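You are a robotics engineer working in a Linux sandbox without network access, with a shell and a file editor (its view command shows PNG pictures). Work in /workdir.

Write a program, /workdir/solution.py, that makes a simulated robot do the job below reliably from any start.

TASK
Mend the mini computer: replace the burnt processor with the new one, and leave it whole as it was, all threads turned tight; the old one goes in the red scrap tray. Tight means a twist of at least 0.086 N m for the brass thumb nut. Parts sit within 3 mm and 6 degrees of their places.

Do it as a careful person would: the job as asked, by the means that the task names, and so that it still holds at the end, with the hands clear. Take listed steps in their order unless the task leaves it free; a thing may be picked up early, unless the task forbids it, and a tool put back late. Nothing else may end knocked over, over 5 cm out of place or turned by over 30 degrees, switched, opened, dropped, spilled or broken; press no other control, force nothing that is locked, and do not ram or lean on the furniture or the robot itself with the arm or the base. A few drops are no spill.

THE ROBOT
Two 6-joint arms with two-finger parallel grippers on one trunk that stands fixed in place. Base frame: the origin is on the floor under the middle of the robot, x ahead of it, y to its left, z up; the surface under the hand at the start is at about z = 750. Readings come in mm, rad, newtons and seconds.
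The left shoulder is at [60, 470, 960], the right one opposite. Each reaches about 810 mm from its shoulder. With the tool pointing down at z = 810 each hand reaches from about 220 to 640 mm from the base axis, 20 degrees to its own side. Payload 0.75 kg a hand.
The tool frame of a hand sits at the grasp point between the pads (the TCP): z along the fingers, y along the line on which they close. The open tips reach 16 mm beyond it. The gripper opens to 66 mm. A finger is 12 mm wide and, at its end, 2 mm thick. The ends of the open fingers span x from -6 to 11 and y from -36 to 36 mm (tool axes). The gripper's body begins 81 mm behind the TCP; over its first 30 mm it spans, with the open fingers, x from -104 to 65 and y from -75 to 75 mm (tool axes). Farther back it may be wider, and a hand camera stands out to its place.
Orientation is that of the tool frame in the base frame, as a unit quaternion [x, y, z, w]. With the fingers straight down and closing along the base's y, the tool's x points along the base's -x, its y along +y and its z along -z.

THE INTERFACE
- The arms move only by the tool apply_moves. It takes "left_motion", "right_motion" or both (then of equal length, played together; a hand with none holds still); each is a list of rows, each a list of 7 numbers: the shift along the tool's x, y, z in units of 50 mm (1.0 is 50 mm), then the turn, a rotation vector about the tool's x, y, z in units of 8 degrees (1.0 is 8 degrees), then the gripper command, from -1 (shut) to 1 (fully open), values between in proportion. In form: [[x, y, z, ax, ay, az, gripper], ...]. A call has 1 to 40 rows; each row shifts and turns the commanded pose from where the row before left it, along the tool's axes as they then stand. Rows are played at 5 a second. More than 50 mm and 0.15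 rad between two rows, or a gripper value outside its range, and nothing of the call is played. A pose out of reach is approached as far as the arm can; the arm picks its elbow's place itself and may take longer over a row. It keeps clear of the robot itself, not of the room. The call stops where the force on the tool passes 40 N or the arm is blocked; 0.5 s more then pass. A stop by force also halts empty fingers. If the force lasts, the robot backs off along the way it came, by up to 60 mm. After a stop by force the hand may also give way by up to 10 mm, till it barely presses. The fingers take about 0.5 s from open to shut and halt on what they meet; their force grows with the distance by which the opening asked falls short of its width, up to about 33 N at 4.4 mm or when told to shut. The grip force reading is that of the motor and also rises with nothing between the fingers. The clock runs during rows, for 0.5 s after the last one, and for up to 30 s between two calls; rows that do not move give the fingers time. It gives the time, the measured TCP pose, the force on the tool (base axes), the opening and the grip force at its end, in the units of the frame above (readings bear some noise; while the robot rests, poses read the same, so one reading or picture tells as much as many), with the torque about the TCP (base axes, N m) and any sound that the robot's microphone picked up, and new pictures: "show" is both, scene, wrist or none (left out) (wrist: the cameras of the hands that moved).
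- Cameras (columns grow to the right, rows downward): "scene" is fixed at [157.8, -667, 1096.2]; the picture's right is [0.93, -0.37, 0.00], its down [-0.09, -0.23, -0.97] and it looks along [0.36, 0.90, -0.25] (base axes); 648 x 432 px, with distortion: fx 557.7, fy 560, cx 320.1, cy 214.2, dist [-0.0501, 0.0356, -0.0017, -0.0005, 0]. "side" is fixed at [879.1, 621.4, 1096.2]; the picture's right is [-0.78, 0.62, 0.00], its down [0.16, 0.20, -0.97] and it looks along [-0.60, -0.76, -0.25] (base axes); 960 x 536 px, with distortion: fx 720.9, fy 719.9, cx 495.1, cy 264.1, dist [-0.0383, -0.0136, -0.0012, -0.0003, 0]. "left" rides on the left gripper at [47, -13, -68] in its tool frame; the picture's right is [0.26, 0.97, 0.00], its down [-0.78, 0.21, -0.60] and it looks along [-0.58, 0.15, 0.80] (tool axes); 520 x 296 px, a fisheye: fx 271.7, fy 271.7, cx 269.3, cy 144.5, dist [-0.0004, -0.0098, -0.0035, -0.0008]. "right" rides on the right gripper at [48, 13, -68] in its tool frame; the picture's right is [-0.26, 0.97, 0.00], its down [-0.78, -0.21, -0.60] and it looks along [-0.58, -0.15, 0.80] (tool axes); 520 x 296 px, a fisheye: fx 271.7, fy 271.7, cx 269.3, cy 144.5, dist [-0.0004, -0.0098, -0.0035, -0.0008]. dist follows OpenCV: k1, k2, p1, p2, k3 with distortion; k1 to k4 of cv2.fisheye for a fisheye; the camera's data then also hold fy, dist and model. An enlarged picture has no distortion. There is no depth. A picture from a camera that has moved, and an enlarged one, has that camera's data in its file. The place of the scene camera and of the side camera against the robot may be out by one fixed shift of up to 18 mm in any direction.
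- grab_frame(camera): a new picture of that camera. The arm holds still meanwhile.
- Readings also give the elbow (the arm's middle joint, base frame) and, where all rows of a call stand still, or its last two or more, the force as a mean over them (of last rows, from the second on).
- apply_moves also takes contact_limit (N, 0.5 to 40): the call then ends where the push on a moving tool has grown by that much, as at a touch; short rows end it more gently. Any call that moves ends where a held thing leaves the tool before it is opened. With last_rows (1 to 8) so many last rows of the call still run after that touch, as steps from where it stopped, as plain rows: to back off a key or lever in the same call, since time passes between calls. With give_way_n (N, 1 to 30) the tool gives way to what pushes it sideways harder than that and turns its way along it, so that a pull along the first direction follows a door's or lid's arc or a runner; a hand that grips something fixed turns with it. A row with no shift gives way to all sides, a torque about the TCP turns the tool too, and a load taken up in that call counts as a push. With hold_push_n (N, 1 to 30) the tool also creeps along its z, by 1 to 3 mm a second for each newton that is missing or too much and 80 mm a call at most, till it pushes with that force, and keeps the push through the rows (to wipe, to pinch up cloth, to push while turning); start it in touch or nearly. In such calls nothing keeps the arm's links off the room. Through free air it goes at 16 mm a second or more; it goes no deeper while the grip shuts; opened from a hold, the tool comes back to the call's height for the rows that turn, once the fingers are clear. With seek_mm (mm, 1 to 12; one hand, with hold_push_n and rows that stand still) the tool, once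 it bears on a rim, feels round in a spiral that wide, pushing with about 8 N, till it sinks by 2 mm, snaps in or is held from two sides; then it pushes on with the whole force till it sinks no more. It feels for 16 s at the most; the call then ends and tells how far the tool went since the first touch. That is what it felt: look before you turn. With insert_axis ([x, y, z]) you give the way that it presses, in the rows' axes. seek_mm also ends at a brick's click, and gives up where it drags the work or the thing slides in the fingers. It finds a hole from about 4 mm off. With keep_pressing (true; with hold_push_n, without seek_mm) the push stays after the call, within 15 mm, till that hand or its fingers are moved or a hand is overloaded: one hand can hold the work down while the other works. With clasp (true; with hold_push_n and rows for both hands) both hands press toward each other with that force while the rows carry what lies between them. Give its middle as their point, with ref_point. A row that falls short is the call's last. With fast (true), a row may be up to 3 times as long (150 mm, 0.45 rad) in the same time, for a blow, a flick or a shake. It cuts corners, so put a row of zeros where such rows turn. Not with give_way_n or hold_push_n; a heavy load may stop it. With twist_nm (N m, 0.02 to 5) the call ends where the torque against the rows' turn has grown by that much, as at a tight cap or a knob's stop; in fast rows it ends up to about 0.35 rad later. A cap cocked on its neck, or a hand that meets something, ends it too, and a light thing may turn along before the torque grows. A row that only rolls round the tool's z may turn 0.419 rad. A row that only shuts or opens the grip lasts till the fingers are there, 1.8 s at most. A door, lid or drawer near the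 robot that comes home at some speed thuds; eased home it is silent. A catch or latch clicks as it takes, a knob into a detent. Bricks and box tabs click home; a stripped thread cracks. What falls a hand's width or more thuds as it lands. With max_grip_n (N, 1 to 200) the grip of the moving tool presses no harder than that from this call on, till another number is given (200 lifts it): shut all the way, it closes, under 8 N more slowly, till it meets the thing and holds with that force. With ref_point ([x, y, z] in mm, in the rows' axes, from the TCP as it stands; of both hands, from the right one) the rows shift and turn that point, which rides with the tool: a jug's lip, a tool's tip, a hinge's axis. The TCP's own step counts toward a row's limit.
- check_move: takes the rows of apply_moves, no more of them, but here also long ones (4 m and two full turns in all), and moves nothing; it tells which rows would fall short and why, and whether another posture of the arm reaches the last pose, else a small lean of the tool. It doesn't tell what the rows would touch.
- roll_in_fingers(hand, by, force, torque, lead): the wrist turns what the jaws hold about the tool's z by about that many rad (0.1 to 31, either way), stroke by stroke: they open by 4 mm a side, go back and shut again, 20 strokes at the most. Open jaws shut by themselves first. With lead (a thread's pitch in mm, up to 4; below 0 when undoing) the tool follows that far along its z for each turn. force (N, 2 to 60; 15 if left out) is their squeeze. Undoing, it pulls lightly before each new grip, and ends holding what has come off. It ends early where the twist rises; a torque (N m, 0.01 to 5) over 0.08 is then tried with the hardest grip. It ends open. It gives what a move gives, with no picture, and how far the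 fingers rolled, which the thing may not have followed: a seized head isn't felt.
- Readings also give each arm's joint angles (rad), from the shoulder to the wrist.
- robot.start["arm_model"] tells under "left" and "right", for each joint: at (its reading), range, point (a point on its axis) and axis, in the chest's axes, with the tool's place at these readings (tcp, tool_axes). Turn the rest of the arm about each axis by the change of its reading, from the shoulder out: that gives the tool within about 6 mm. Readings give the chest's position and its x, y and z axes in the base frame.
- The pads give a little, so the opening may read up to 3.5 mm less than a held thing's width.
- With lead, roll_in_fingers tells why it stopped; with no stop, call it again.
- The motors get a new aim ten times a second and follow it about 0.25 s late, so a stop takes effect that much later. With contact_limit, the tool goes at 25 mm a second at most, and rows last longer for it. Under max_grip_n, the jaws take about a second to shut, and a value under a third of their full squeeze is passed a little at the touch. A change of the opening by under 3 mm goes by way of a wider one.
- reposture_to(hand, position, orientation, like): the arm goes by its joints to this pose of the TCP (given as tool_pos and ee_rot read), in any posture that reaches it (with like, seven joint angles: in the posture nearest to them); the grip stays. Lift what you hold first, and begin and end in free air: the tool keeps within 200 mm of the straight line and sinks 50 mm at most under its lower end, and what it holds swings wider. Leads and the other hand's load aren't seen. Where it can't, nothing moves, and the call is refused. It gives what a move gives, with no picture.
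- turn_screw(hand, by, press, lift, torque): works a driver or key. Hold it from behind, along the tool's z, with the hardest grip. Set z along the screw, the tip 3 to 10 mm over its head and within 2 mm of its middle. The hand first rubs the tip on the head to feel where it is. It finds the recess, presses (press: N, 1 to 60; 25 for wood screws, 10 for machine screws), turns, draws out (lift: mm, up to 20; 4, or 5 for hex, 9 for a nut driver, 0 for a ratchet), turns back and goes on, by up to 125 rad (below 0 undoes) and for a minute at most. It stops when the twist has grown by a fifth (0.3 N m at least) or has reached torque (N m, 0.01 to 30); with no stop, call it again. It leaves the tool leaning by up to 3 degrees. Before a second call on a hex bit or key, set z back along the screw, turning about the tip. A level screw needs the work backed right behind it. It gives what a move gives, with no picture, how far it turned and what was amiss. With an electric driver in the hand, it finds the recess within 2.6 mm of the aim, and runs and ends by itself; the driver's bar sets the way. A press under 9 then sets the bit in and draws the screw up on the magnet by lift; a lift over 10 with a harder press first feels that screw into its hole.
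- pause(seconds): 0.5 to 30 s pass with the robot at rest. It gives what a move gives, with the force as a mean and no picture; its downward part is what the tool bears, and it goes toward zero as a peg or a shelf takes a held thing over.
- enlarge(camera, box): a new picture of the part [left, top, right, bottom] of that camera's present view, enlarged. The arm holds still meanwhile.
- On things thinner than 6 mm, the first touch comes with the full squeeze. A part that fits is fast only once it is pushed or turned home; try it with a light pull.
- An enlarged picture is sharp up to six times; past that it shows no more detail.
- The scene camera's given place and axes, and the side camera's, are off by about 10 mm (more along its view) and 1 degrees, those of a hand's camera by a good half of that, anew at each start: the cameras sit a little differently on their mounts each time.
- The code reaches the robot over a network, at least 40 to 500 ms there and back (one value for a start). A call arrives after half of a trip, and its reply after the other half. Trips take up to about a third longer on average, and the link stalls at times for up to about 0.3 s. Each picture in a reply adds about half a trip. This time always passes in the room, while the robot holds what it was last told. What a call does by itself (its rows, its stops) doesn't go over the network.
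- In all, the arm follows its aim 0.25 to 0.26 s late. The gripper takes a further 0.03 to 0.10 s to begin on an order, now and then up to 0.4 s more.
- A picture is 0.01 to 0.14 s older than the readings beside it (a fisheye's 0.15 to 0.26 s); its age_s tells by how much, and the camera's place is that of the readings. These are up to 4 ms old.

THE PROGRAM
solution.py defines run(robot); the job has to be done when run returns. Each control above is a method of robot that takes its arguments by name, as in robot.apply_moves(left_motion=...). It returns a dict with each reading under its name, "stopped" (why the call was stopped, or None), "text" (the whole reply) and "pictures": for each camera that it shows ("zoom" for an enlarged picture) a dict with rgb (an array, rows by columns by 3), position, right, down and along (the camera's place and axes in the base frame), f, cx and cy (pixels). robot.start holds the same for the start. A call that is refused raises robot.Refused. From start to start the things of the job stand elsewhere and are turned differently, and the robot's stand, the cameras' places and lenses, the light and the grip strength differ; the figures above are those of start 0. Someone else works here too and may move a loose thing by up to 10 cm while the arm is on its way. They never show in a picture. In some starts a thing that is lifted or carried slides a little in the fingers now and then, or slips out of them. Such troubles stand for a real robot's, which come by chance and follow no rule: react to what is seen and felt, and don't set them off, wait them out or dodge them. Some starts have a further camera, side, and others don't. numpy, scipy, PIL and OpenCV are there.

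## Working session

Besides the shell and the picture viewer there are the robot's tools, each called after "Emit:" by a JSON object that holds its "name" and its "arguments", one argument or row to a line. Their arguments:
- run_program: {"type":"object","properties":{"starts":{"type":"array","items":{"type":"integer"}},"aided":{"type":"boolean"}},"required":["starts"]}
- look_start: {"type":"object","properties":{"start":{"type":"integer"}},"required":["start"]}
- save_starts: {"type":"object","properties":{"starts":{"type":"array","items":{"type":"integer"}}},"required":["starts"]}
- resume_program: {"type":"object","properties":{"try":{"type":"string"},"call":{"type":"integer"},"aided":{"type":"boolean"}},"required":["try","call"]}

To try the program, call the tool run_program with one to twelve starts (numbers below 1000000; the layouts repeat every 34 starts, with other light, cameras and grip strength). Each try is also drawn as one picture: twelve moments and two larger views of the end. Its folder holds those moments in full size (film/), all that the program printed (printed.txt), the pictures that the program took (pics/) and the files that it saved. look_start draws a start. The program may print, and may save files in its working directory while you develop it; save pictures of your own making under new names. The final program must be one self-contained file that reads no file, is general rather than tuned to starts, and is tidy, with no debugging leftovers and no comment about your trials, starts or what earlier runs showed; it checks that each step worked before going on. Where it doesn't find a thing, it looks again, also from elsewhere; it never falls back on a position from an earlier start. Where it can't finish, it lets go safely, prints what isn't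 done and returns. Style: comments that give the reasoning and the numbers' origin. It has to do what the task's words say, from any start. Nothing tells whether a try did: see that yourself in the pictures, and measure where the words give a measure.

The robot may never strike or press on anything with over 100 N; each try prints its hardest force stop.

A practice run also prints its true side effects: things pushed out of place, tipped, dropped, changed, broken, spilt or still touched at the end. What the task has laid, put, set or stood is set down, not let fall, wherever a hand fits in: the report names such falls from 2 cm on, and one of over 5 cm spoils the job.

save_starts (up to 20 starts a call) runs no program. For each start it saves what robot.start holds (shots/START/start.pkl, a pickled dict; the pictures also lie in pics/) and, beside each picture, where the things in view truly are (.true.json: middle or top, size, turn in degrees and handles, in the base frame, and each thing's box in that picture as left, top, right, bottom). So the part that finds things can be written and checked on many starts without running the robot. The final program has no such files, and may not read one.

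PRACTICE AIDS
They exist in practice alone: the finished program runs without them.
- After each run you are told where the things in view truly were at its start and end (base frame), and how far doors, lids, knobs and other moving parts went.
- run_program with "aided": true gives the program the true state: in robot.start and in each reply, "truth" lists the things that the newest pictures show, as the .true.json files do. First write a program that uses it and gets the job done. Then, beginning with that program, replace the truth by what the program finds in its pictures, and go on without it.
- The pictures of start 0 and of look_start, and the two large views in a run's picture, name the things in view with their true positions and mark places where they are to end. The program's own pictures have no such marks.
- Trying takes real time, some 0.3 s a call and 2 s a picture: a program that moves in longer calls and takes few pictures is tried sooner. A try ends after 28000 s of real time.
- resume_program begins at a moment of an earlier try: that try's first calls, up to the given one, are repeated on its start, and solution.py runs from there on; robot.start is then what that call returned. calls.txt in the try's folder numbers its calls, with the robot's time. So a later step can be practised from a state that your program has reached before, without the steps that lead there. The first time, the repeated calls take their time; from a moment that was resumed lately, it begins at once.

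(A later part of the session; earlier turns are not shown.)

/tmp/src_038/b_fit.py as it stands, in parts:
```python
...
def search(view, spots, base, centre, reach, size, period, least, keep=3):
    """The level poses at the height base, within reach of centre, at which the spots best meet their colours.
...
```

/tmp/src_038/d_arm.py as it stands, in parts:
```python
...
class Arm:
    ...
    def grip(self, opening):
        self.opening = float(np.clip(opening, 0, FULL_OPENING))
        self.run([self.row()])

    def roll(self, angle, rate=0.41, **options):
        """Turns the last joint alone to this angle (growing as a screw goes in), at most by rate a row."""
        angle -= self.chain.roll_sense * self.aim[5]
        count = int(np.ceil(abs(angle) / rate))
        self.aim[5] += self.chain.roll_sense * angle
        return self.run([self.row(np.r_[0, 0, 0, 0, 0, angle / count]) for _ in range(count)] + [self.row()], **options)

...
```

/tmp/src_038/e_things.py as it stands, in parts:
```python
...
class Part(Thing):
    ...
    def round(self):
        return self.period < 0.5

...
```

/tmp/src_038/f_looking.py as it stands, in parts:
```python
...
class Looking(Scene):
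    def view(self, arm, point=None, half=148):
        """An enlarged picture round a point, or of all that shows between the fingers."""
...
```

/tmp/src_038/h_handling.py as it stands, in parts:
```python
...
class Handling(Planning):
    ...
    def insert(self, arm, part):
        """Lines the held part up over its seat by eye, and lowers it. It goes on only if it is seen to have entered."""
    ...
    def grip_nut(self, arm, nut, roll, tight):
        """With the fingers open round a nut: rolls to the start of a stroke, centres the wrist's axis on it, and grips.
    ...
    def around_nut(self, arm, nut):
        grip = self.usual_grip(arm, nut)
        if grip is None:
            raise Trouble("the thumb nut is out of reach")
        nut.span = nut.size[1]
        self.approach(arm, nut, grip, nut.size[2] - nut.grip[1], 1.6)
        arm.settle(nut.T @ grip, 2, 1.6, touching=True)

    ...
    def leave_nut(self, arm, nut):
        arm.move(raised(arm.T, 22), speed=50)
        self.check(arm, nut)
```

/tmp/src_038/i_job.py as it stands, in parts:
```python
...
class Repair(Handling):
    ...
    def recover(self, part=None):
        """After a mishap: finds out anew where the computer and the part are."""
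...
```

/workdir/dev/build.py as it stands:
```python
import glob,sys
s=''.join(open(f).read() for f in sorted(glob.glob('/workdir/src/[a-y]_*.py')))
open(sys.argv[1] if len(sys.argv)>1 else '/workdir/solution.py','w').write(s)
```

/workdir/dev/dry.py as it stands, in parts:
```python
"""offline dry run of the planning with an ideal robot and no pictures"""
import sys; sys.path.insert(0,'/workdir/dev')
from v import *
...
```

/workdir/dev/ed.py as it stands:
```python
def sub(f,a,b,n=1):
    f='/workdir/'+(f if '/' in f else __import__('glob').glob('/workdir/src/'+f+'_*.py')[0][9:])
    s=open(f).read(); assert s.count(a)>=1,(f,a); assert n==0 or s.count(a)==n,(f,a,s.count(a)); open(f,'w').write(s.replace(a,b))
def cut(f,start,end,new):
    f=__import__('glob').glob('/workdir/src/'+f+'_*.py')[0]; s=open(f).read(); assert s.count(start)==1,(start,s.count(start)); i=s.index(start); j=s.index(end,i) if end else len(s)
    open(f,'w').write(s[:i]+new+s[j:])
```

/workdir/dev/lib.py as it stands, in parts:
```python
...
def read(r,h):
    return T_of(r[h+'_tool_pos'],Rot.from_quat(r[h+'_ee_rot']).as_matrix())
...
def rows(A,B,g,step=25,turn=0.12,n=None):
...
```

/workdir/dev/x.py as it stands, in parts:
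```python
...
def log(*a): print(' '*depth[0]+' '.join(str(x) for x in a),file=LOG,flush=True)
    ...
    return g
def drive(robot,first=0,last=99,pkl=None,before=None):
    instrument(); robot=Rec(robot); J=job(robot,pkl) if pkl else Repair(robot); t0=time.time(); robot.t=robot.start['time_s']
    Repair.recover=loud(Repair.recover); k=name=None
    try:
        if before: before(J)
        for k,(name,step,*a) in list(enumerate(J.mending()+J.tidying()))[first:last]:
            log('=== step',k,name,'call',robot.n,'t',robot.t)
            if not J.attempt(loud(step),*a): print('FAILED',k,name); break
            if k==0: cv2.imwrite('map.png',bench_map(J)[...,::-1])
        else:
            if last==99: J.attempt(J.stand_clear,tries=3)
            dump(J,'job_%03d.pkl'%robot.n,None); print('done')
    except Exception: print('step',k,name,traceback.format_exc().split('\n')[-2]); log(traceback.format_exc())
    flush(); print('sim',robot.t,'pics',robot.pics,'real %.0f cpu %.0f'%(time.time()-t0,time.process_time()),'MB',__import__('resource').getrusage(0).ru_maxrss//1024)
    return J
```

Emit:
{"name": "run_program", "arguments": {
  "starts": [240,241,242,243,244,245,246,247,248,249,250,251]
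}}

```text
start 240: the program ran to its end; ended at 1075 s after 728 calls; force stops 0; side effects: none; picture: runs/038_start240/film.png
truly, at the start (base frame, mm): opened mini computer middle [469.0, 30.0, 787.0], turned -108.0 degrees; new processor middle [400.0, 189.0, 764.0], turned -74.0 degrees; finned heat sink middle [469.0, 30.0, 786.0], turned -108.0 degrees; fan bracket middle [469.0, 30.0, 814.0], turned -108.0 degrees; red scrap tray top [465.0, -210.0, 754.0], turned -90.0 degrees; red scrap tray middle [465.0, -210.0, 761.0], turned -90.0 degrees; chip rest middle [400.0, 189.0, 756.0], turned -74.0 degrees; kitchen scale tare button middle [634.0, -240.0, 769.0], slid to -0.0 (shut 0.0, open 2.0)
truly, at the end (base frame, mm): opened mini computer middle [471.0, 32.0, 787.0], turned -107.0 degrees; new processor middle [471.0, 32.0, 773.0], turned -107.0 degrees; finned heat sink middle [471.0, 32.0, 786.0], turned -108.0 degrees; blue clamp bar middle [471.0, 33.0, 800.0], turned -108.0 degrees; fan bracket middle [471.0, 32.0, 814.0], turned -107.0 degrees; burnt processor middle [465.0, -202.0, 756.0], turned -57.0 degrees; red scrap tray top [468.0, -204.0, 754.0], turned -90.0 degrees; chip rest middle [400.0, 189.0, 756.0], turned -74.0 degrees; red scrap tray middle [468.0, -204.0, 761.0], turned -90.0 degrees; laptop bottom cover middle [660.0, 393.0, 752.0], turned -95.0 degrees; kitchen scale tare button middle [634.0, -240.0, 769.0], slid to -0.0 (shut 0.0, open 2.0)
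truly, parts that move: kitchen scale tare button slides from 0 (shut) to 2 (open) mm: -0 at the start, -0 to -0 on the way, -0 at the end; fume fan switch slides from 0 (shut) to 12 (open) mm: 0 at the start, 0 to 0 on the way, 0 at the end
The computer is mended.

start 241: the program ran to its end; ended at 972 s after 630 calls; force stops 0; side effects: none; picture: runs/038_start241/film.png
truly, at the start (base frame, mm): opened mini computer middle [452.0, 75.0, 787.0], turned -149.0 degrees; new processor middle [406.0, 260.0, 764.0], turned -79.0 degrees; finned heat sink middle [452.0, 75.0, 786.0], turned -149.0 degrees; blue clamp bar middle [452.0, 75.0, 800.0], turned -149.0 degrees; brass thumb nut middle [492.0, 99.0, 809.0], turned -149.0 degrees; brass thumb nut middle [413.0, 51.0, 809.0], turned -149.0 degrees; fan bracket middle [452.0, 75.0, 814.0], turned -149.0 degrees; red scrap tray top [465.0, -160.0, 754.0], turned -90.0 degrees; chip rest middle [406.0, 260.0, 756.0], turned -79.0 degrees; microfibre cloth middle [663.0, 138.0, 753.0]; red scrap tray middle [465.0, -160.0, 761.0], turned -90.0 degrees; laptop bottom cover middle [660.0, 443.0, 752.0], turned -95.0 degrees
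truly, at the end (base frame, mm): opened mini computer middle [450.0, 76.0, 787.0], turned -146.0 degrees; new processor middle [450.0, 76.0, 773.0], turned -146.0 degrees; finned heat sink middle [450.0, 76.0, 786.0], turned -147.0 degrees; blue clamp bar middle [451.0, 76.0, 800.0], turned -147.0 degrees; brass thumb nut middle [488.0, 101.0, 809.0], turned -109.0 degrees; brass thumb nut middle [412.0, 50.0, 809.0], turned -95.0 degrees; fan bracket middle [450.0, 76.0, 814.0], turned -146.0 degrees; burnt processor middle [465.0, -159.0, 756.0], turned -142.0 degrees; red scrap tray top [467.0, -162.0, 754.0], turned -90.0 degrees; chip rest middle [406.0, 260.0, 756.0], turned -79.0 degrees; red scrap tray middle [467.0, -162.0, 761.0], turned -90.0 degrees; laptop bottom cover middle [660.0, 443.0, 752.0], turned -95.0 degrees
truly, parts that move: kitchen scale tare button slides from 0 (shut) to 2 (open) mm: -0 at the start, -0 to -0 on the way, -0 at the end; fume fan switch slides from 0 (shut) to 12 (open) mm: 0 at the start, 0 to 0 on the way, 0 at the end; drives drawer slides from 0 (shut) to 380 (open) mm: 0 at the start, 0 to 0 on the way, 0 at the end
The computer is mended.

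start 242: the program ran to its end; ended at 972 s after 582 calls; force stops 0; side effects: none; picture: runs/038_start242/film.png
truly, at the start (base frame, mm): opened mini computer middle [425.0, 152.0, 787.0], turned -79.0 degrees; new processor middle [322.0, 311.0, 764.0], turned -119.0 degrees; finned heat sink middle [425.0, 152.0, 786.0], turned -79.0 degrees; blue clamp bar middle [425.0, 152.0, 800.0], turned -79.0 degrees; fan bracket middle [425.0, 152.0, 814.0], turned -79.0 degrees; red scrap tray top [415.0, -60.0, 754.0], turned -90.0 degrees; red scrap tray middle [415.0, -60.0, 761.0], turned -90.0 degrees; kitchen scale tare button middle [584.0, -90.0, 769.0], slid to -0.0 (shut 0.0, open 2.0); chip rest middle [322.0, 311.0, 756.0], turned -119.0 degrees; kitchen scale middle [670.0, -35.0, 759.0], turned -90.0 degrees; microfibre cloth middle [613.0, 238.0, 753.0]; laptop bottom cover middle [610.0, 543.0, 752.0], turned -95.0 degrees
truly, at the end (base frame, mm): opened mini computer middle [421.0, 153.0, 787.0], turned -80.0 degrees; new processor middle [420.0, 153.0, 773.0], turned -80.0 degrees; finned heat sink middle [420.0, 152.0, 786.0], turned -80.0 degrees; blue clamp bar middle [420.0, 153.0, 800.0], turned -80.0 degrees; fan bracket middle [421.0, 153.0, 814.0], turned -80.0 degrees; burnt processor middle [417.0, -57.0, 756.0], turned -42.0 degrees; red scrap tray top [417.0, -61.0, 754.0], turned -90.0 degrees; chip rest middle [322.0, 311.0, 756.0], turned -119.0 degrees; laptop bottom cover middle [610.0, 543.0, 752.0], turned -95.0 degrees; microfibre cloth middle [613.0, 238.0, 753.0]
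truly, parts that move: kitchen scale tare button slides from 0 (shut) to 2 (open) mm: -0 at the start, -0 to -0 on the way, -0 at the end; fume fan switch slides from 0 (shut) to 12 (open) mm: 0 at the start, 0 to 0 on the way, 0 at the end; fume fan rotor turns from 0 (shut) to 360 (open) degrees: -0 at the start, -0 to -0 on the way, -0 at the end
The computer is mended.

start 243: the program ran to its end; ended at 875 s after 593 calls; force stops 0; side effects: none; picture: runs/038_start243/film.png
truly, at the start (base frame, mm): opened mini computer middle [451.0, 179.0, 787.0], turned -99.0 degrees; new processor middle [391.0, 361.0, 764.0], turned -91.0 degrees; finned heat sink middle [451.0, 179.0, 786.0], turned -99.0 degrees; blue clamp bar middle [451.0, 179.0, 800.0], turned -99.0 degrees; fan bracket middle [451.0, 179.0, 814.0], turned -99.0 degrees; red scrap tray top [465.0, -60.0, 754.0], turned -90.0 degrees; chip rest middle [391.0, 361.0, 756.0], turned -91.0 degrees; red scrap tray middle [465.0, -60.0, 761.0], turned -90.0 degrees; microfibre cloth middle [663.0, 238.0, 753.0]
truly, at the end (base frame, mm): opened mini computer middle [448.0, 181.0, 787.0], turned -96.0 degrees; new processor middle [448.0, 180.0, 773.0], turned -96.0 degrees; finned heat sink middle [448.0, 181.0, 786.0], turned -97.0 degrees; blue clamp bar middle [448.0, 181.0, 800.0], turned -97.0 degrees; fan bracket middle [448.0, 181.0, 814.0], turned -96.0 degrees; burnt processor middle [461.0, -54.0, 756.0], turned -45.0 degrees; red scrap tray top [462.0, -56.0, 754.0], turned -90.0 degrees; chip rest middle [391.0, 361.0, 756.0], turned -91.0 degrees; laptop bottom cover middle [660.0, 543.0, 752.0], turned -95.0 degrees
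truly, parts that move: kitchen scale tare button slides from 0 (shut) to 2 (open) mm: -0 at the start, -0 to -0 on the way, -0 at the end; drives drawer slides from 0 (shut) to 380 (open) mm: 0 at the start, 0 to 0 on the way, 0 at the end; fume fan switch slides from 0 (shut) to 12 (open) mm: 0 at the start, 0 to 0 on the way, 0 at the end; fume fan rotor turns from 0 (shut) to 360 (open) degrees: -0 at the start, -0 to -0 on the way, -0 at the end
The computer is mended.

start 244: the program ran to its end; ended at 824 s after 562 calls; force stops 0; side effects: none; picture: runs/038_start244/film.png
truly, at the start (base frame, mm): opened mini computer middle [441.0, 93.0, 787.0], turned -103.0 degrees; new processor middle [391.0, 302.0, 764.0], turned -92.0 degrees; finned heat sink middle [441.0, 93.0, 786.0], turned -103.0 degrees; blue clamp bar middle [441.0, 93.0, 800.0], turned -103.0 degrees; fan bracket middle [441.0, 93.0, 814.0], turned -103.0 degrees; red scrap tray top [465.0, -110.0, 754.0], turned -90.0 degrees; red scrap tray middle [465.0, -110.0, 761.0], turned -90.0 degrees; chip rest middle [391.0, 302.0, 756.0], turned -92.0 degrees; kitchen scale tare button middle [634.0, -140.0, 769.0], slid to -0.0 (shut 0.0, open 2.0)
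truly, at the end (base frame, mm): opened mini computer middle [435.0, 94.0, 787.0], turned -107.0 degrees; new processor middle [435.0, 93.0, 773.0], turned -108.0 degrees; finned heat sink middle [435.0, 94.0, 786.0], turned -108.0 degrees; blue clamp bar middle [435.0, 94.0, 800.0], turned -108.0 degrees; fan bracket middle [435.0, 94.0, 814.0], turned -107.0 degrees; burnt processor middle [465.0, -108.0, 756.0], turned -138.0 degrees; red scrap tray top [465.0, -110.0, 754.0], turned -90.0 degrees; chip rest middle [391.0, 302.0, 756.0], turned -92.0 degrees; red scrap tray middle [465.0, -110.0, 761.0], turned -90.0 degrees; laptop bottom cover middle [660.0, 493.0, 752.0], turned -95.0 degrees
truly, parts that move: kitchen scale tare button slides from 0 (shut) to 2 (open) mm: -0 at the start, -0 to -0 on the way, -0 at the end; cables drawer slides from 0 (shut) to 380 (open) mm: 0 at the start, 0 to 0 on the way, 0 at the end; drives drawer slides from 0 (shut) to 380 (open) mm: 0 at the start, 0 to 0 on the way, 0 at the end; fume fan switch slides from 0 (shut) to 12 (open) mm: 0 at the start, 0 to 0 on the way, 0 at the end
The computer is mended.

start 245: the program ran to its end; ended at 897 s after 625 calls; force stops 0; side effects: none; picture: runs/038_start245/film.png
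truly, at the start (base frame, mm): opened mini computer middle [461.0, 72.0, 787.0], turned -98.0 degrees; new processor middle [492.0, 271.0, 764.0], turned -58.0 degrees; finned heat sink middle [461.0, 72.0, 786.0], turned -98.0 degrees; blue clamp bar middle [461.0, 72.0, 800.0], turned -98.0 degrees; fan bracket middle [461.0, 72.0, 814.0], turned -98.0 degrees; red scrap tray top [515.0, -160.0, 754.0], turned -90.0 degrees; chip rest middle [492.0, 271.0, 756.0], turned -58.0 degrees; red scrap tray middle [515.0, -160.0, 761.0], turned -90.0 degrees; kitchen scale tare button middle [684.0, -190.0, 769.0], slid to -0.0 (shut 0.0, open 2.0)
truly, at the end (base frame, mm): opened mini computer middle [460.0, 70.0, 787.0], turned -94.0 degrees; new processor middle [459.0, 71.0, 773.0], turned -94.0 degrees; finned heat sink middle [459.0, 70.0, 786.0], turned -95.0 degrees; blue clamp bar middle [459.0, 70.0, 800.0], turned -94.0 degrees; fan bracket middle [460.0, 70.0, 814.0], turned -94.0 degrees; burnt processor middle [518.0, -162.0, 756.0], turned -146.0 degrees; red scrap tray top [519.0, -165.0, 754.0], turned -90.0 degrees; chip rest middle [492.0, 271.0, 756.0], turned -58.0 degrees; red scrap tray middle [519.0, -165.0, 761.0], turned -90.0 degrees
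truly, parts that move: kitchen scale tare button slides from 0 (shut) to 2 (open) mm: -0 at the start, -0 to -0 on the way, -0 at the end; drives drawer slides from 0 (shut) to 380 (open) mm: 0 at the start, 0 to 0 on the way, 0 at the end; fume fan switch slides from 0 (shut) to 12 (open) mm: 0 at the start, 0 to 0 on the way, 0 at the end
The computer is mended.

start 246: the program ran to its end; ended at 999 s after 711 calls; force stops 0; side effects: none; picture: runs/038_start246/film.png
truly, at the start (base frame, mm): opened mini computer middle [459.0, -49.0, 787.0], turned -64.0 degrees; new processor middle [451.0, 173.0, 764.0], turned -83.0 degrees; finned heat sink middle [459.0, -49.0, 786.0], turned -64.0 degrees; blue clamp bar middle [459.0, -49.0, 800.0], turned -64.0 degrees; brass thumb nut middle [439.0, -8.0, 809.0], turned -64.0 degrees; brass thumb nut middle [479.0, -91.0, 809.0], turned -64.0 degrees; fan bracket middle [459.0, -49.0, 814.0], turned -64.0 degrees; red scrap tray top [515.0, -260.0, 754.0], turned -90.0 degrees; red scrap tray middle [515.0, -260.0, 761.0], turned -90.0 degrees; chip rest middle [451.0, 173.0, 756.0], turned -83.0 degrees; kitchen scale tare button middle [684.0, -290.0, 769.0], slid to -0.0 (shut 0.0, open 2.0); kitchen scale middle [770.0, -235.0, 759.0], turned -90.0 degrees; microfibre cloth middle [713.0, 38.0, 753.0]
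truly, at the end (base frame, mm): opened mini computer middle [462.0, -44.0, 787.0], turned -58.0 degrees; new processor middle [463.0, -44.0, 773.0], turned -58.0 degrees; finned heat sink middle [462.0, -45.0, 786.0], turned -58.0 degrees; blue clamp bar middle [462.0, -45.0, 800.0], turned -59.0 degrees; brass thumb nut middle [438.0, -5.0, 809.0], turned -73.0 degrees; brass thumb nut middle [487.0, -83.0, 809.0], turned -69.0 degrees; fan bracket middle [462.0, -44.0, 814.0], turned -58.0 degrees; burnt processor middle [515.0, -257.0, 756.0], turned -66.0 degrees; red scrap tray top [514.0, -257.0, 754.0], turned -90.0 degrees; red scrap tray middle [514.0, -257.0, 761.0], turned -90.0 degrees; chip rest middle [455.0, 172.0, 756.0], turned -83.0 degrees
truly, parts that move: kitchen scale tare button slides from 0 (shut) to 2 (open) mm: -0 at the start, -0 to -0 on the way, -0 at the end
The computer is mended.

start 247: the program ran to its end; ended at 1138 s after 633 calls; force stops 0; side effects: none; picture: runs/038_start247/film.png
truly, at the start (base frame, mm): opened mini computer middle [329.0, 122.0, 787.0], turned -91.0 degrees; new processor middle [470.0, 255.0, 764.0], turned -84.0 degrees; finned heat sink middle [329.0, 122.0, 786.0], turned -91.0 degrees; blue clamp bar middle [329.0, 122.0, 800.0], turned -91.0 degrees; fan bracket middle [329.0, 122.0, 814.0], turned -91.0 degrees; red scrap tray top [415.0, -110.0, 754.0], turned -90.0 degrees; red scrap tray middle [415.0, -110.0, 761.0], turned -90.0 degrees; kitchen scale tare button middle [584.0, -140.0, 769.0], slid to -0.0 (shut 0.0, open 2.0); chip rest middle [470.0, 255.0, 756.0], turned -84.0 degrees; kitchen scale middle [670.0, -85.0, 759.0], turned -90.0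 degrees; microfibre cloth middle [613.0, 188.0, 753.0]
truly, at the end (base frame, mm): opened mini computer middle [325.0, 126.0, 787.0], turned -88.0 degrees; new processor middle [325.0, 125.0, 773.0], turned -89.0 degrees; finned heat sink middle [325.0, 125.0, 786.0], turned -89.0 degrees; blue clamp bar middle [325.0, 125.0, 800.0], turned -89.0 degrees; fan bracket middle [325.0, 126.0, 814.0], turned -88.0 degrees; burnt processor middle [414.0, -107.0, 756.0], turned -136.0 degrees; red scrap tray top [413.0, -108.0, 754.0], turned -90.0 degrees; chip rest middle [470.0, 255.0, 756.0], turned -84.0 degrees; laptop bottom cover middle [610.0, 493.0, 752.0], turned -95.0 degrees; red scrap tray middle [413.0, -108.0, 761.0], turned -90.0 degrees; kitchen scale tare button middle [584.0, -140.0, 769.0], slid to -0.0 (shut 0.0, open 2.0)
truly, parts that move: kitchen scale tare button slides from 0 (shut) to 2 (open) mm: -0 at the start, -0 to -0 on the way, -0 at the end; fume fan switch slides from 0 (shut) to 12 (open) mm: 0 at the start, 0 to 0 on the way, 0 at the end; fume fan rotor turns from 0 (shut) to 360 (open) degrees: -0 at the start, -0 to -0 on the way, -0 at the end
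Setback: the fan bracket isn't seen where it should be.
The computer is mended.

start 248: the program ran to its end; ended at 928 s after 641 calls; force stops 0; side effects: none; picture: runs/038_start248/film.png
truly, at the start (base frame, mm): opened mini computer middle [333.0, 13.0, 787.0], turned -91.0 degrees; new processor middle [381.0, 189.0, 764.0], turned -109.0 degrees; finned heat sink middle [333.0, 13.0, 786.0], turned -91.0 degrees; blue clamp bar middle [333.0, 13.0, 800.0], turned -91.0 degrees; fan bracket middle [333.0, 13.0, 814.0], turned -91.0 degrees; red scrap tray top [396.0, -162.0, 754.0], turned -174.0 degrees; red scrap tray middle [396.0, -162.0, 761.0], turned -174.0 degrees; kitchen scale tare button middle [584.0, -290.0, 769.0], slid to -0.0 (shut 0.0, open 2.0); chip rest middle [381.0, 189.0, 756.0], turned -109.0 degrees; kitchen scale middle [670.0, -235.0, 759.0], turned -90.0 degrees; microfibre cloth middle [613.0, 38.0, 753.0]
truly, at the end (base frame, mm): opened mini computer middle [334.0, 13.0, 787.0], turned -89.0 degrees; new processor middle [334.0, 13.0, 773.0], turned -90.0 degrees; finned heat sink middle [334.0, 13.0, 786.0], turned -90.0 degrees; blue clamp bar middle [334.0, 13.0, 800.0], turned -90.0 degrees; fan bracket middle [334.0, 13.0, 814.0], turned -89.0 degrees; burnt processor middle [395.0, -158.0, 756.0], turned -48.0 degrees; red scrap tray top [394.0, -159.0, 754.0], turned -174.0 degrees; kitchen scale tare button middle [584.0, -290.0, 769.0], slid to -0.0 (shut 0.0, open 2.0); red scrap tray middle [394.0, -159.0, 761.0], turned -174.0 degrees; chip rest middle [381.0, 189.0, 756.0], turned -109.0 degrees; laptop bottom cover middle [610.0, 343.0, 752.0], turned -95.0 degrees; kitchen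 scale middle [670.0, -235.0, 759.0], turned -90.0 degrees
truly, parts that move: kitchen scale tare button slides from 0 (shut) to 2 (open) mm: -0 at the start, -0 to -0 on the way, -0 at the end; orange screwdriver's swivel cap turns from 0 (shut) to 360 (open) degrees: 0 at the start, 0 to 0 on the way, 0 at the end; fume fan rotor turns from 0 (shut) to 360 (open) degrees: -0 at the start, -0 to -0 on the way, -0 at the end; fume fan switch slides from 0 (shut) to 12 (open) mm: 0 at the start, 0 to 0 on the way, 0 at the end
Setback: the thumb nut has rolled out of the fingers.
The computer is mended.

start 249: the program ran to its end; ended at 1145 s after 735 calls; force stops 0; side effects: none; picture: runs/038_start249/film.png
truly, at the start (base frame, mm): opened mini computer middle [430.0, 44.0, 787.0], turned -79.0 degrees; new processor middle [453.0, 220.0, 764.0], turned -105.0 degrees; finned heat sink middle [430.0, 44.0, 786.0], turned -79.0 degrees; blue clamp bar middle [430.0, 44.0, 800.0], turned -79.0 degrees; fan bracket middle [430.0, 44.0, 814.0], turned -79.0 degrees; red scrap tray top [515.0, -210.0, 754.0], turned -90.0 degrees; chip rest middle [453.0, 220.0, 756.0], turned -105.0 degrees; red scrap tray middle [515.0, -210.0, 761.0], turned -90.0 degrees; kitchen scale tare button middle [684.0, -240.0, 769.0], slid to -0.0 (shut 0.0, open 2.0); tools drawer middle [544.0, -40.0, 587.0], slid to 0.0 (shut 0.0, open 380.0)
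truly, at the end (base frame, mm): opened mini computer middle [425.0, 46.0, 787.0], turned -77.0 degrees; new processor middle [425.0, 46.0, 773.0], turned -77.0 degrees; finned heat sink middle [425.0, 46.0, 786.0], turned -77.0 degrees; blue clamp bar middle [424.0, 46.0, 800.0], turned -77.0 degrees; fan bracket middle [425.0, 46.0, 814.0], turned -77.0 degrees; burnt processor middle [519.0, -212.0, 756.0], turned -151.0 degrees; red scrap tray top [518.0, -215.0, 754.0], turned -90.0 degrees; chip rest middle [453.0, 220.0, 756.0], turned -105.0 degrees; red scrap tray middle [518.0, -215.0, 761.0], turned -90.0 degrees
truly, parts that move: kitchen scale tare button slides from 0 (shut) to 2 (open) mm: -0 at the start, -0 to -0 on the way, -0 at the end; tools drawer slides from 0 (shut) to 380 (open) mm: 0 at the start, 0 to 0 on the way, 0 at the end; cables drawer slides from 0 (shut) to 380 (open) mm: 0 at the start, 0 to 0 on the way, 0 at the end; drives drawer slides from 0 (shut) to 380 (open) mm: 0 at the start, 0 to 0 on the way, 0 at the end
Setback: something is in the way of the left hand.
Setback: the thumb nut has rolled out of the fingers.
Setback: the left arm can't reach [ 379. -110.  774.].
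The computer is mended.

start 250: the program ran to its end; ended at 997 s after 691 calls; force stops 1, the hardest at 40 N; side effects: none; picture: runs/038_start250/film.png
truly, at the start (base frame, mm): opened mini computer middle [416.0, 42.0, 787.0], turned -60.0 degrees; new processor middle [457.0, 217.0, 764.0], turned -101.0 degrees; finned heat sink middle [416.0, 42.0, 786.0], turned -60.0 degrees; blue clamp bar middle [416.0, 42.0, 800.0], turned -60.0 degrees; brass thumb nut middle [393.0, 82.0, 809.0], turned -60.0 degrees; brass thumb nut middle [438.0, 2.0, 809.0], turned -60.0 degrees; fan bracket middle [416.0, 42.0, 814.0], turned -60.0 degrees; red scrap tray top [465.0, -160.0, 754.0], turned -90.0 degrees; chip rest middle [457.0, 217.0, 756.0], turned -101.0 degrees; red scrap tray middle [465.0, -160.0, 761.0], turned -90.0 degrees; kitchen scale tare button middle [634.0, -190.0, 769.0], slid to -0.0 (shut 0.0, open 2.0); microfibre cloth middle [663.0, 138.0, 753.0]
truly, at the end (base frame, mm): opened mini computer middle [410.0, 42.0, 787.0], turned -63.0 degrees; new processor middle [411.0, 42.0, 773.0], turned -63.0 degrees; finned heat sink middle [410.0, 42.0, 786.0], turned -63.0 degrees; blue clamp bar middle [410.0, 42.0, 800.0], turned -64.0 degrees; brass thumb nut middle [389.0, 83.0, 809.0], turned 70.0 degrees; brass thumb nut middle [431.0, 1.0, 809.0], turned -28.0 degrees; fan bracket middle [410.0, 42.0, 814.0], turned -63.0 degrees; burnt processor middle [463.0, -157.0, 756.0], turned -52.0 degrees; red scrap tray top [464.0, -159.0, 754.0], turned -90.0 degrees; chip rest middle [457.0, 217.0, 756.0], turned -101.0 degrees; red scrap tray middle [464.0, -159.0, 761.0], turned -90.0 degrees; laptop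 bottom cover middle [660.0, 443.0, 752.0], turned -95.0 degrees
truly, parts that move: kitchen scale tare button slides from 0 (shut) to 2 (open) mm: -0 at the start, -0 to -0 on the way, -0 at the end; fume fan switch slides from 0 (shut) to 12 (open) mm: 0 at the start, 0 to 0 on the way, 0 at the end
Setback: the clamp bar doesn't sit in its place.
The computer is mended.

start 251: the program ran to its end; ended at 1178 s after 660 calls; force stops 2, the hardest at 40 N; side effects: none; picture: runs/038_start251/film.png
truly, at the start (base frame, mm): opened mini computer middle [374.0, 102.0, 787.0], turned -87.0 degrees; new processor middle [400.0, 277.0, 764.0], turned -118.0 degrees; finned heat sink middle [374.0, 102.0, 786.0], turned -87.0 degrees; blue clamp bar middle [374.0, 102.0, 800.0], turned -87.0 degrees; fan bracket middle [374.0, 102.0, 814.0], turned -87.0 degrees; red scrap tray top [378.0, -58.0, 754.0], turned -179.0 degrees; red scrap tray middle [378.0, -58.0, 761.0], turned -179.0 degrees; chip rest middle [400.0, 277.0, 756.0], turned -118.0 degrees; kitchen scale tare button middle [584.0, -190.0, 769.0], slid to -0.0 (shut 0.0, open 2.0); kitchen scale middle [670.0, -135.0, 759.0], turned -90.0 degrees; laptop bottom cover middle [610.0, 443.0, 752.0], turned -95.0 degrees; microfibre cloth middle [613.0, 138.0, 753.0]
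truly, at the end (base frame, mm): opened mini computer middle [369.0, 101.0, 787.0], turned -89.0 degrees; new processor middle [370.0, 101.0, 773.0], turned -89.0 degrees; finned heat sink middle [369.0, 101.0, 786.0], turned -89.0 degrees; blue clamp bar middle [369.0, 102.0, 800.0], turned -90.0 degrees; fan bracket middle [369.0, 101.0, 814.0], turned -89.0 degrees; burnt processor middle [379.0, -58.0, 756.0], turned -38.0 degrees; red scrap tray top [383.0, -61.0, 754.0], turned -179.0 degrees; chip rest middle [400.0, 277.0, 756.0], turned -118.0 degrees; laptop bottom cover middle [610.0, 443.0, 752.0], turned -95.0 degrees; kitchen scale tare button middle [584.0, -190.0, 769.0], slid to -0.0 (shut 0.0, open 2.0)
truly, parts that move: kitchen scale tare button slides from 0 (shut) to 2 (open) mm: -0 at the start, -0 to -0 on the way, -0 at the end; fume fan switch slides from 0 (shut) to 12 (open) mm: 0 at the start, 0 to 0 on the way, 0 at the end
Setback: the fingers didn't close on the case's wall.
Setback: the left arm was stopped: stopped in row 5 (left hand): the force on the tool passed its limit at 40 N (the readings are from after the stop); the commanded pose is now the measured one.
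The computer is mended.
```

```bash
cd /workdir; cp solution.py /tmp/solution_038.py; ls runs/038_start240 runs/038_start240/film; grep -n -i "twist\|torque" runs/038_start240/calls.txt | cut -c1-260 | tail -12; tail -5 runs/038_start240/calls.txt | cut -c1-300
```

```text
runs/038_start240:
calls.txt
film
film.png
pics
printed.txt
solution.py

runs/038_start240/film:
00_0s.png
01_37s.png
02_84s.png
03_121s.png
04_171s.png
05_265s.png
06_370s.png
07_564s.png
08_662s.png
09_779s.png
10_958s.png
11_1075s.png
724 1069.3 s apply_moves
725 1069.4 s enlarge
726 1070.5 s apply_moves
727 1071.9 s apply_moves
728 1074.4 s apply_moves
```

View /workdir/runs/038_start251/film.png

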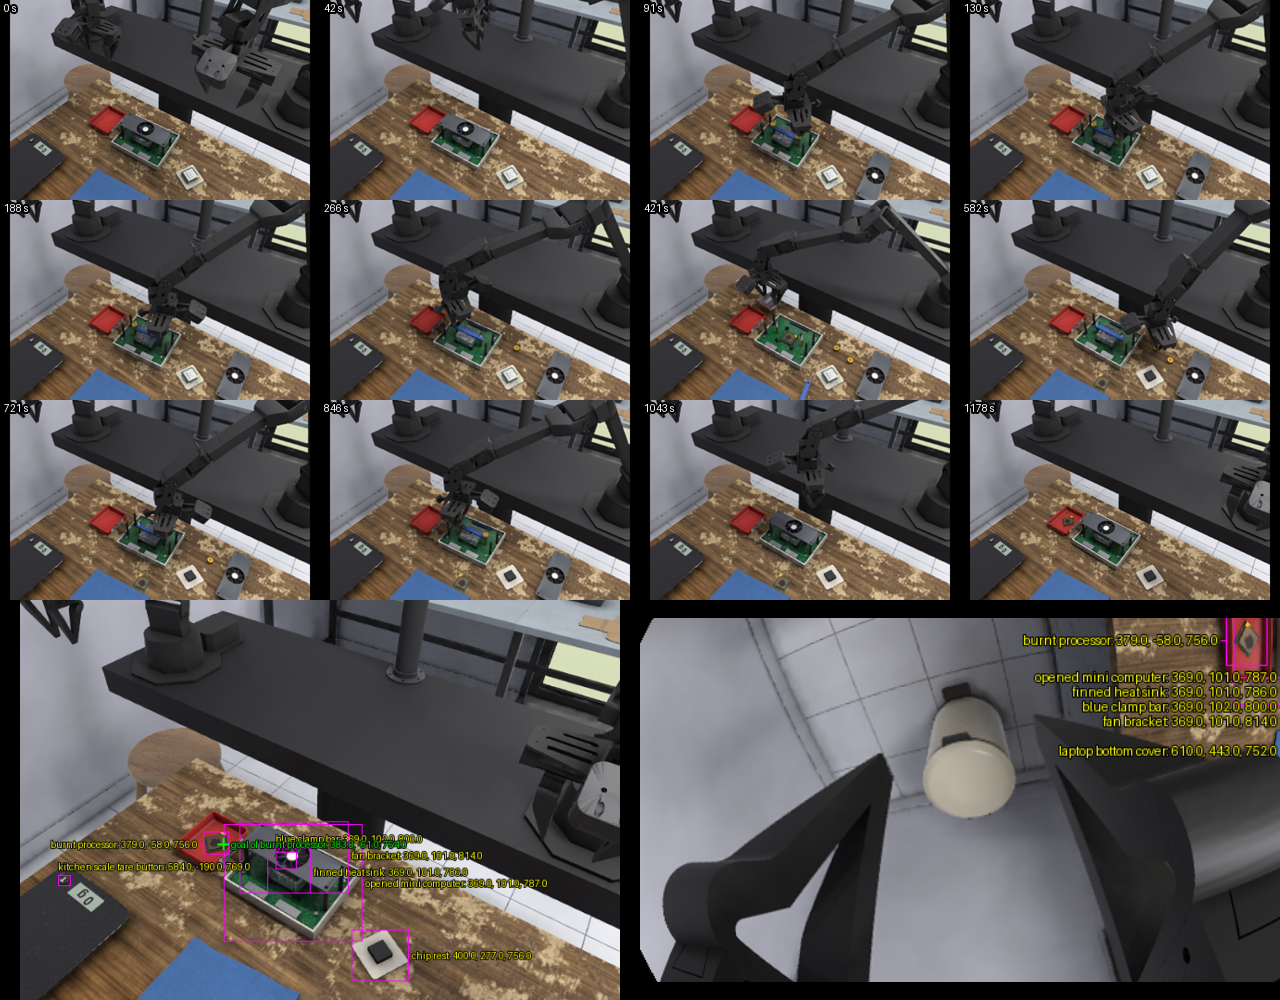

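```bash
cd /workdir; cat > /tmp/tw.py <<'E'
import glob,re,sys
for R in sorted(glob.glob('/workdir/runs/%s_start*'%sys.argv[1])):
    L=open(R+'/log.txt').read().split('\n'); out=[]; cur=None; idle=0; tq=False
    for l in L:
        if 'screw_down' in l and l.strip().startswith('>'): cur=[l.split()[-2]+':'+l.split()[-1]]; out.append(cur)
        if '##' in l and 'torque' in l and 'twist_nm' in l: tq=True
        g=re.search(r'roll (\S+) (\{.*\}) -> (\S+) \[(.*), (.*), (.*)\] gap (\S+)',l)
        if g and cur is not None:
            if 'twist' in g.group(2):
                if tq: cur.append('%.1f/%.2f(%+.2f)'%(float(g.group(3))+2.7,float(g.group(6)),float(g.group(6))-idle))
                tq=False
            else: idle=float(g.group(6))
    print(R[-3:],' | '.join(' '.join(c) for c in out))
E
python /tmp/tw.py 035; grep -n "twist_nm" runs/035_start229/log.txt | tail -4 | cut -c1-330; cat runs/038_start240/pics/* 2>/dev/null | head -c 0; ls runs/038_start240/pics | head -5; ls runs/038_start240/pics | wc -l
```

```text
228 nut0:1 5.3/-0.15(-0.16) | nut1:2 2.5/-0.26(-0.26) 0.1/-0.20(-0.12) | nut0:2 0.5/-0.20(-0.25) 0.1/-0.26(-0.27)
229 nut0:1 0.7/-0.19(-0.19) | nut1:2 2.1/-0.10(-0.06) 0.2/-0.12(-0.08) | nut0:2 0.8/-0.31(-0.34) 0.3/-0.25(-0.30)
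230 nut0:1 0.9/-0.15(-0.04) | nut1:2 1.8/-0.15(-0.11) 0.8/-0.07(-0.03) | nut0:2 0.3/-0.11(-0.15) 0.5/-0.15(-0.10)
231 nut0:1 5.0/-0.11(-0.10) | nut1:2 2.6/-0.20(-0.24) 0.2/-0.18(-0.19) | nut0:2 0.8/-0.16(-0.19) 0.5/-0.13(-0.08)
232 nut0:1 0.1/-0.11(+0.00) | nut1:2 2.1/-0.11(-0.05) 0.8/-0.17(-0.18) | nut0:2 0.5/-0.20(-0.26) 0.5/-0.23(-0.24)
233 nut0:1 0.5/-0.16(-0.08) | nut1:2 2.5/-0.25(-0.23) 0.1/-0.13(-0.09) | nut0:2 0.8/-0.17(-0.18) 0.4/-0.13(-0.11)
234 nut0:1 1.4/-0.21(-0.20) | nut1:2 1.7/-0.03(-0.08) 0.4/-0.14(-0.13) | nut0:2 0.8/-0.17(-0.16) 1.1/-0.13(-0.17)
235 nut0:1 0.9/-0.22(-0.28) | nut1:2 2.9/0.00(-0.01) 0.5/-0.08(-0.07) | nut0:2 1.1/-0.02(-0.06) 0.4/-0.02(+0.00)
236 nut0:1 0.2/-0.19(-0.22) | nut1:2 1.7/-0.18(-0.12) 0.1/-0.15(-0.08) | nut0:2 0.4/-0.17(-0.18) 0.1/-0.09(-0.10)
237 nut0:1 5.2/-0.19(-0.20) | nut1:2 1.8/-0.10(+0.03) 0.2/-0.01(-0.05) | nut0:2 0.9/-0.22(-0.25) 0.5/-0.17(-0.21)
238 nut0:1 0.8/-0.12(-0.03) | nut1:2 2.4/-0.14(-0.12) 0.2/-0.13(-0.12) | nut0:2 0.4/-0.11(-0.11) 0.1/-0.19(-0.23)
239 nut0:1 0.3/-0.13(-0.15) | nut1:2 1.3/-0.13(-0.12) 0.5/-0.15(-0.12) | nut0:2 0.4/-0.12(-0.07) 0.1/-0.15(-0.15)
824:  ## 608 apply_moves {'twist_nm': 0.13} ['stopped in row 3 (left hand): the torque grew by the amount asked; the commanded pose is now the measured one']
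825:  608 roll 2.70 {'twist_nm': 0.13} -> -1.862 [-0.13, -0.23, -0.31] gap 16.1
835:  ## 617 apply_moves {'twist_nm': 0.13} ['stopped in row 3 (left hand): the torque grew by the amount asked; the commanded pose is now the measured one']
836:  617 roll 2.70 {'twist_nm': 0.13} -> -2.395 [-0.23, -0.13, -0.25] gap 16.6
000_left.json
000_left.png
000_right.json
000_right.png
000_scene.json
364
```

```bash
cd /workdir; cat >> dev/x.py <<'E'
def audit(J):
    """turns each finished nut on slowly: twist against angle"""
    arm=J.left; rb=J.robot
    def yaw(nut):
        J.view(arm); c=[t for t in rb.truth or [] if 'nut' in t['name'] and 'yaw' in t]; pc=[t['yaw'] for t in rb.truth or [] if 'computer' in t['name']]
        if not c or not pc: return np.nan
        return min(c,key=lambda t:np.linalg.norm(np.array(t['centre'])-nut.middle))['yaw']-pc[0]
    def rec(): return (arm.rolled,arm.chain.roll_sense*(arm.aim[5]-arm.q[5]),-arm.reply['left_torque'][2],arm.gap)
    for k,nut in enumerate(J.nuts):
        try:
            J.around_nut(arm,nut); arm.roll(-1.3); base=[]
            for i in range(6): arm.roll(-1.3+.05*(i+1)); base.append(rec())
            J.grip_nut(arm,nut,-.95,1.4); y0=yaw(nut); rows=[]
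            for i in range(12): arm.roll(-.95+.04*(i+1)); rows.append(rec())
            arm.grip(nut.opening); y1=yaw(nut); J.leave_nut(arm,nut)
            log('AUDIT',json.dumps(dict(nut=k,base=np.round(base,4).tolist(),rows=np.round(rows,4).tolist(),yaw=[y0,y1])))
        except Trouble as e: log('AUDIT failed',e); J.recover(nut)
E
python - <<'E'
import sys; sys.path.insert(0,'/workdir/dev')
from ed import *
sub('dev/x.py','def drive(robot,first=0,last=99,pkl=None,before=None):','def drive(robot,first=0,last=99,pkl=None,before=None,after={}):')
sub('dev/x.py',"            if k==0: cv2.imwrite","            if k in after: after[k](J)\n            if k==0: cv2.imwrite")
E
cat > solution.py <<'E'
import sys; sys.path.insert(0,'/workdir/dev')
from x import *
def run(robot): drive(robot,after={15:audit})
E
python -c "import solution"; python -c "print([ (s, s%34) for s in range(320,332)])"
```

```text
[(320, 14), (321, 15), (322, 16), (323, 17), (324, 18), (325, 19), (326, 20), (327, 21), (328, 22), (329, 23), (330, 24), (331, 25)]
```

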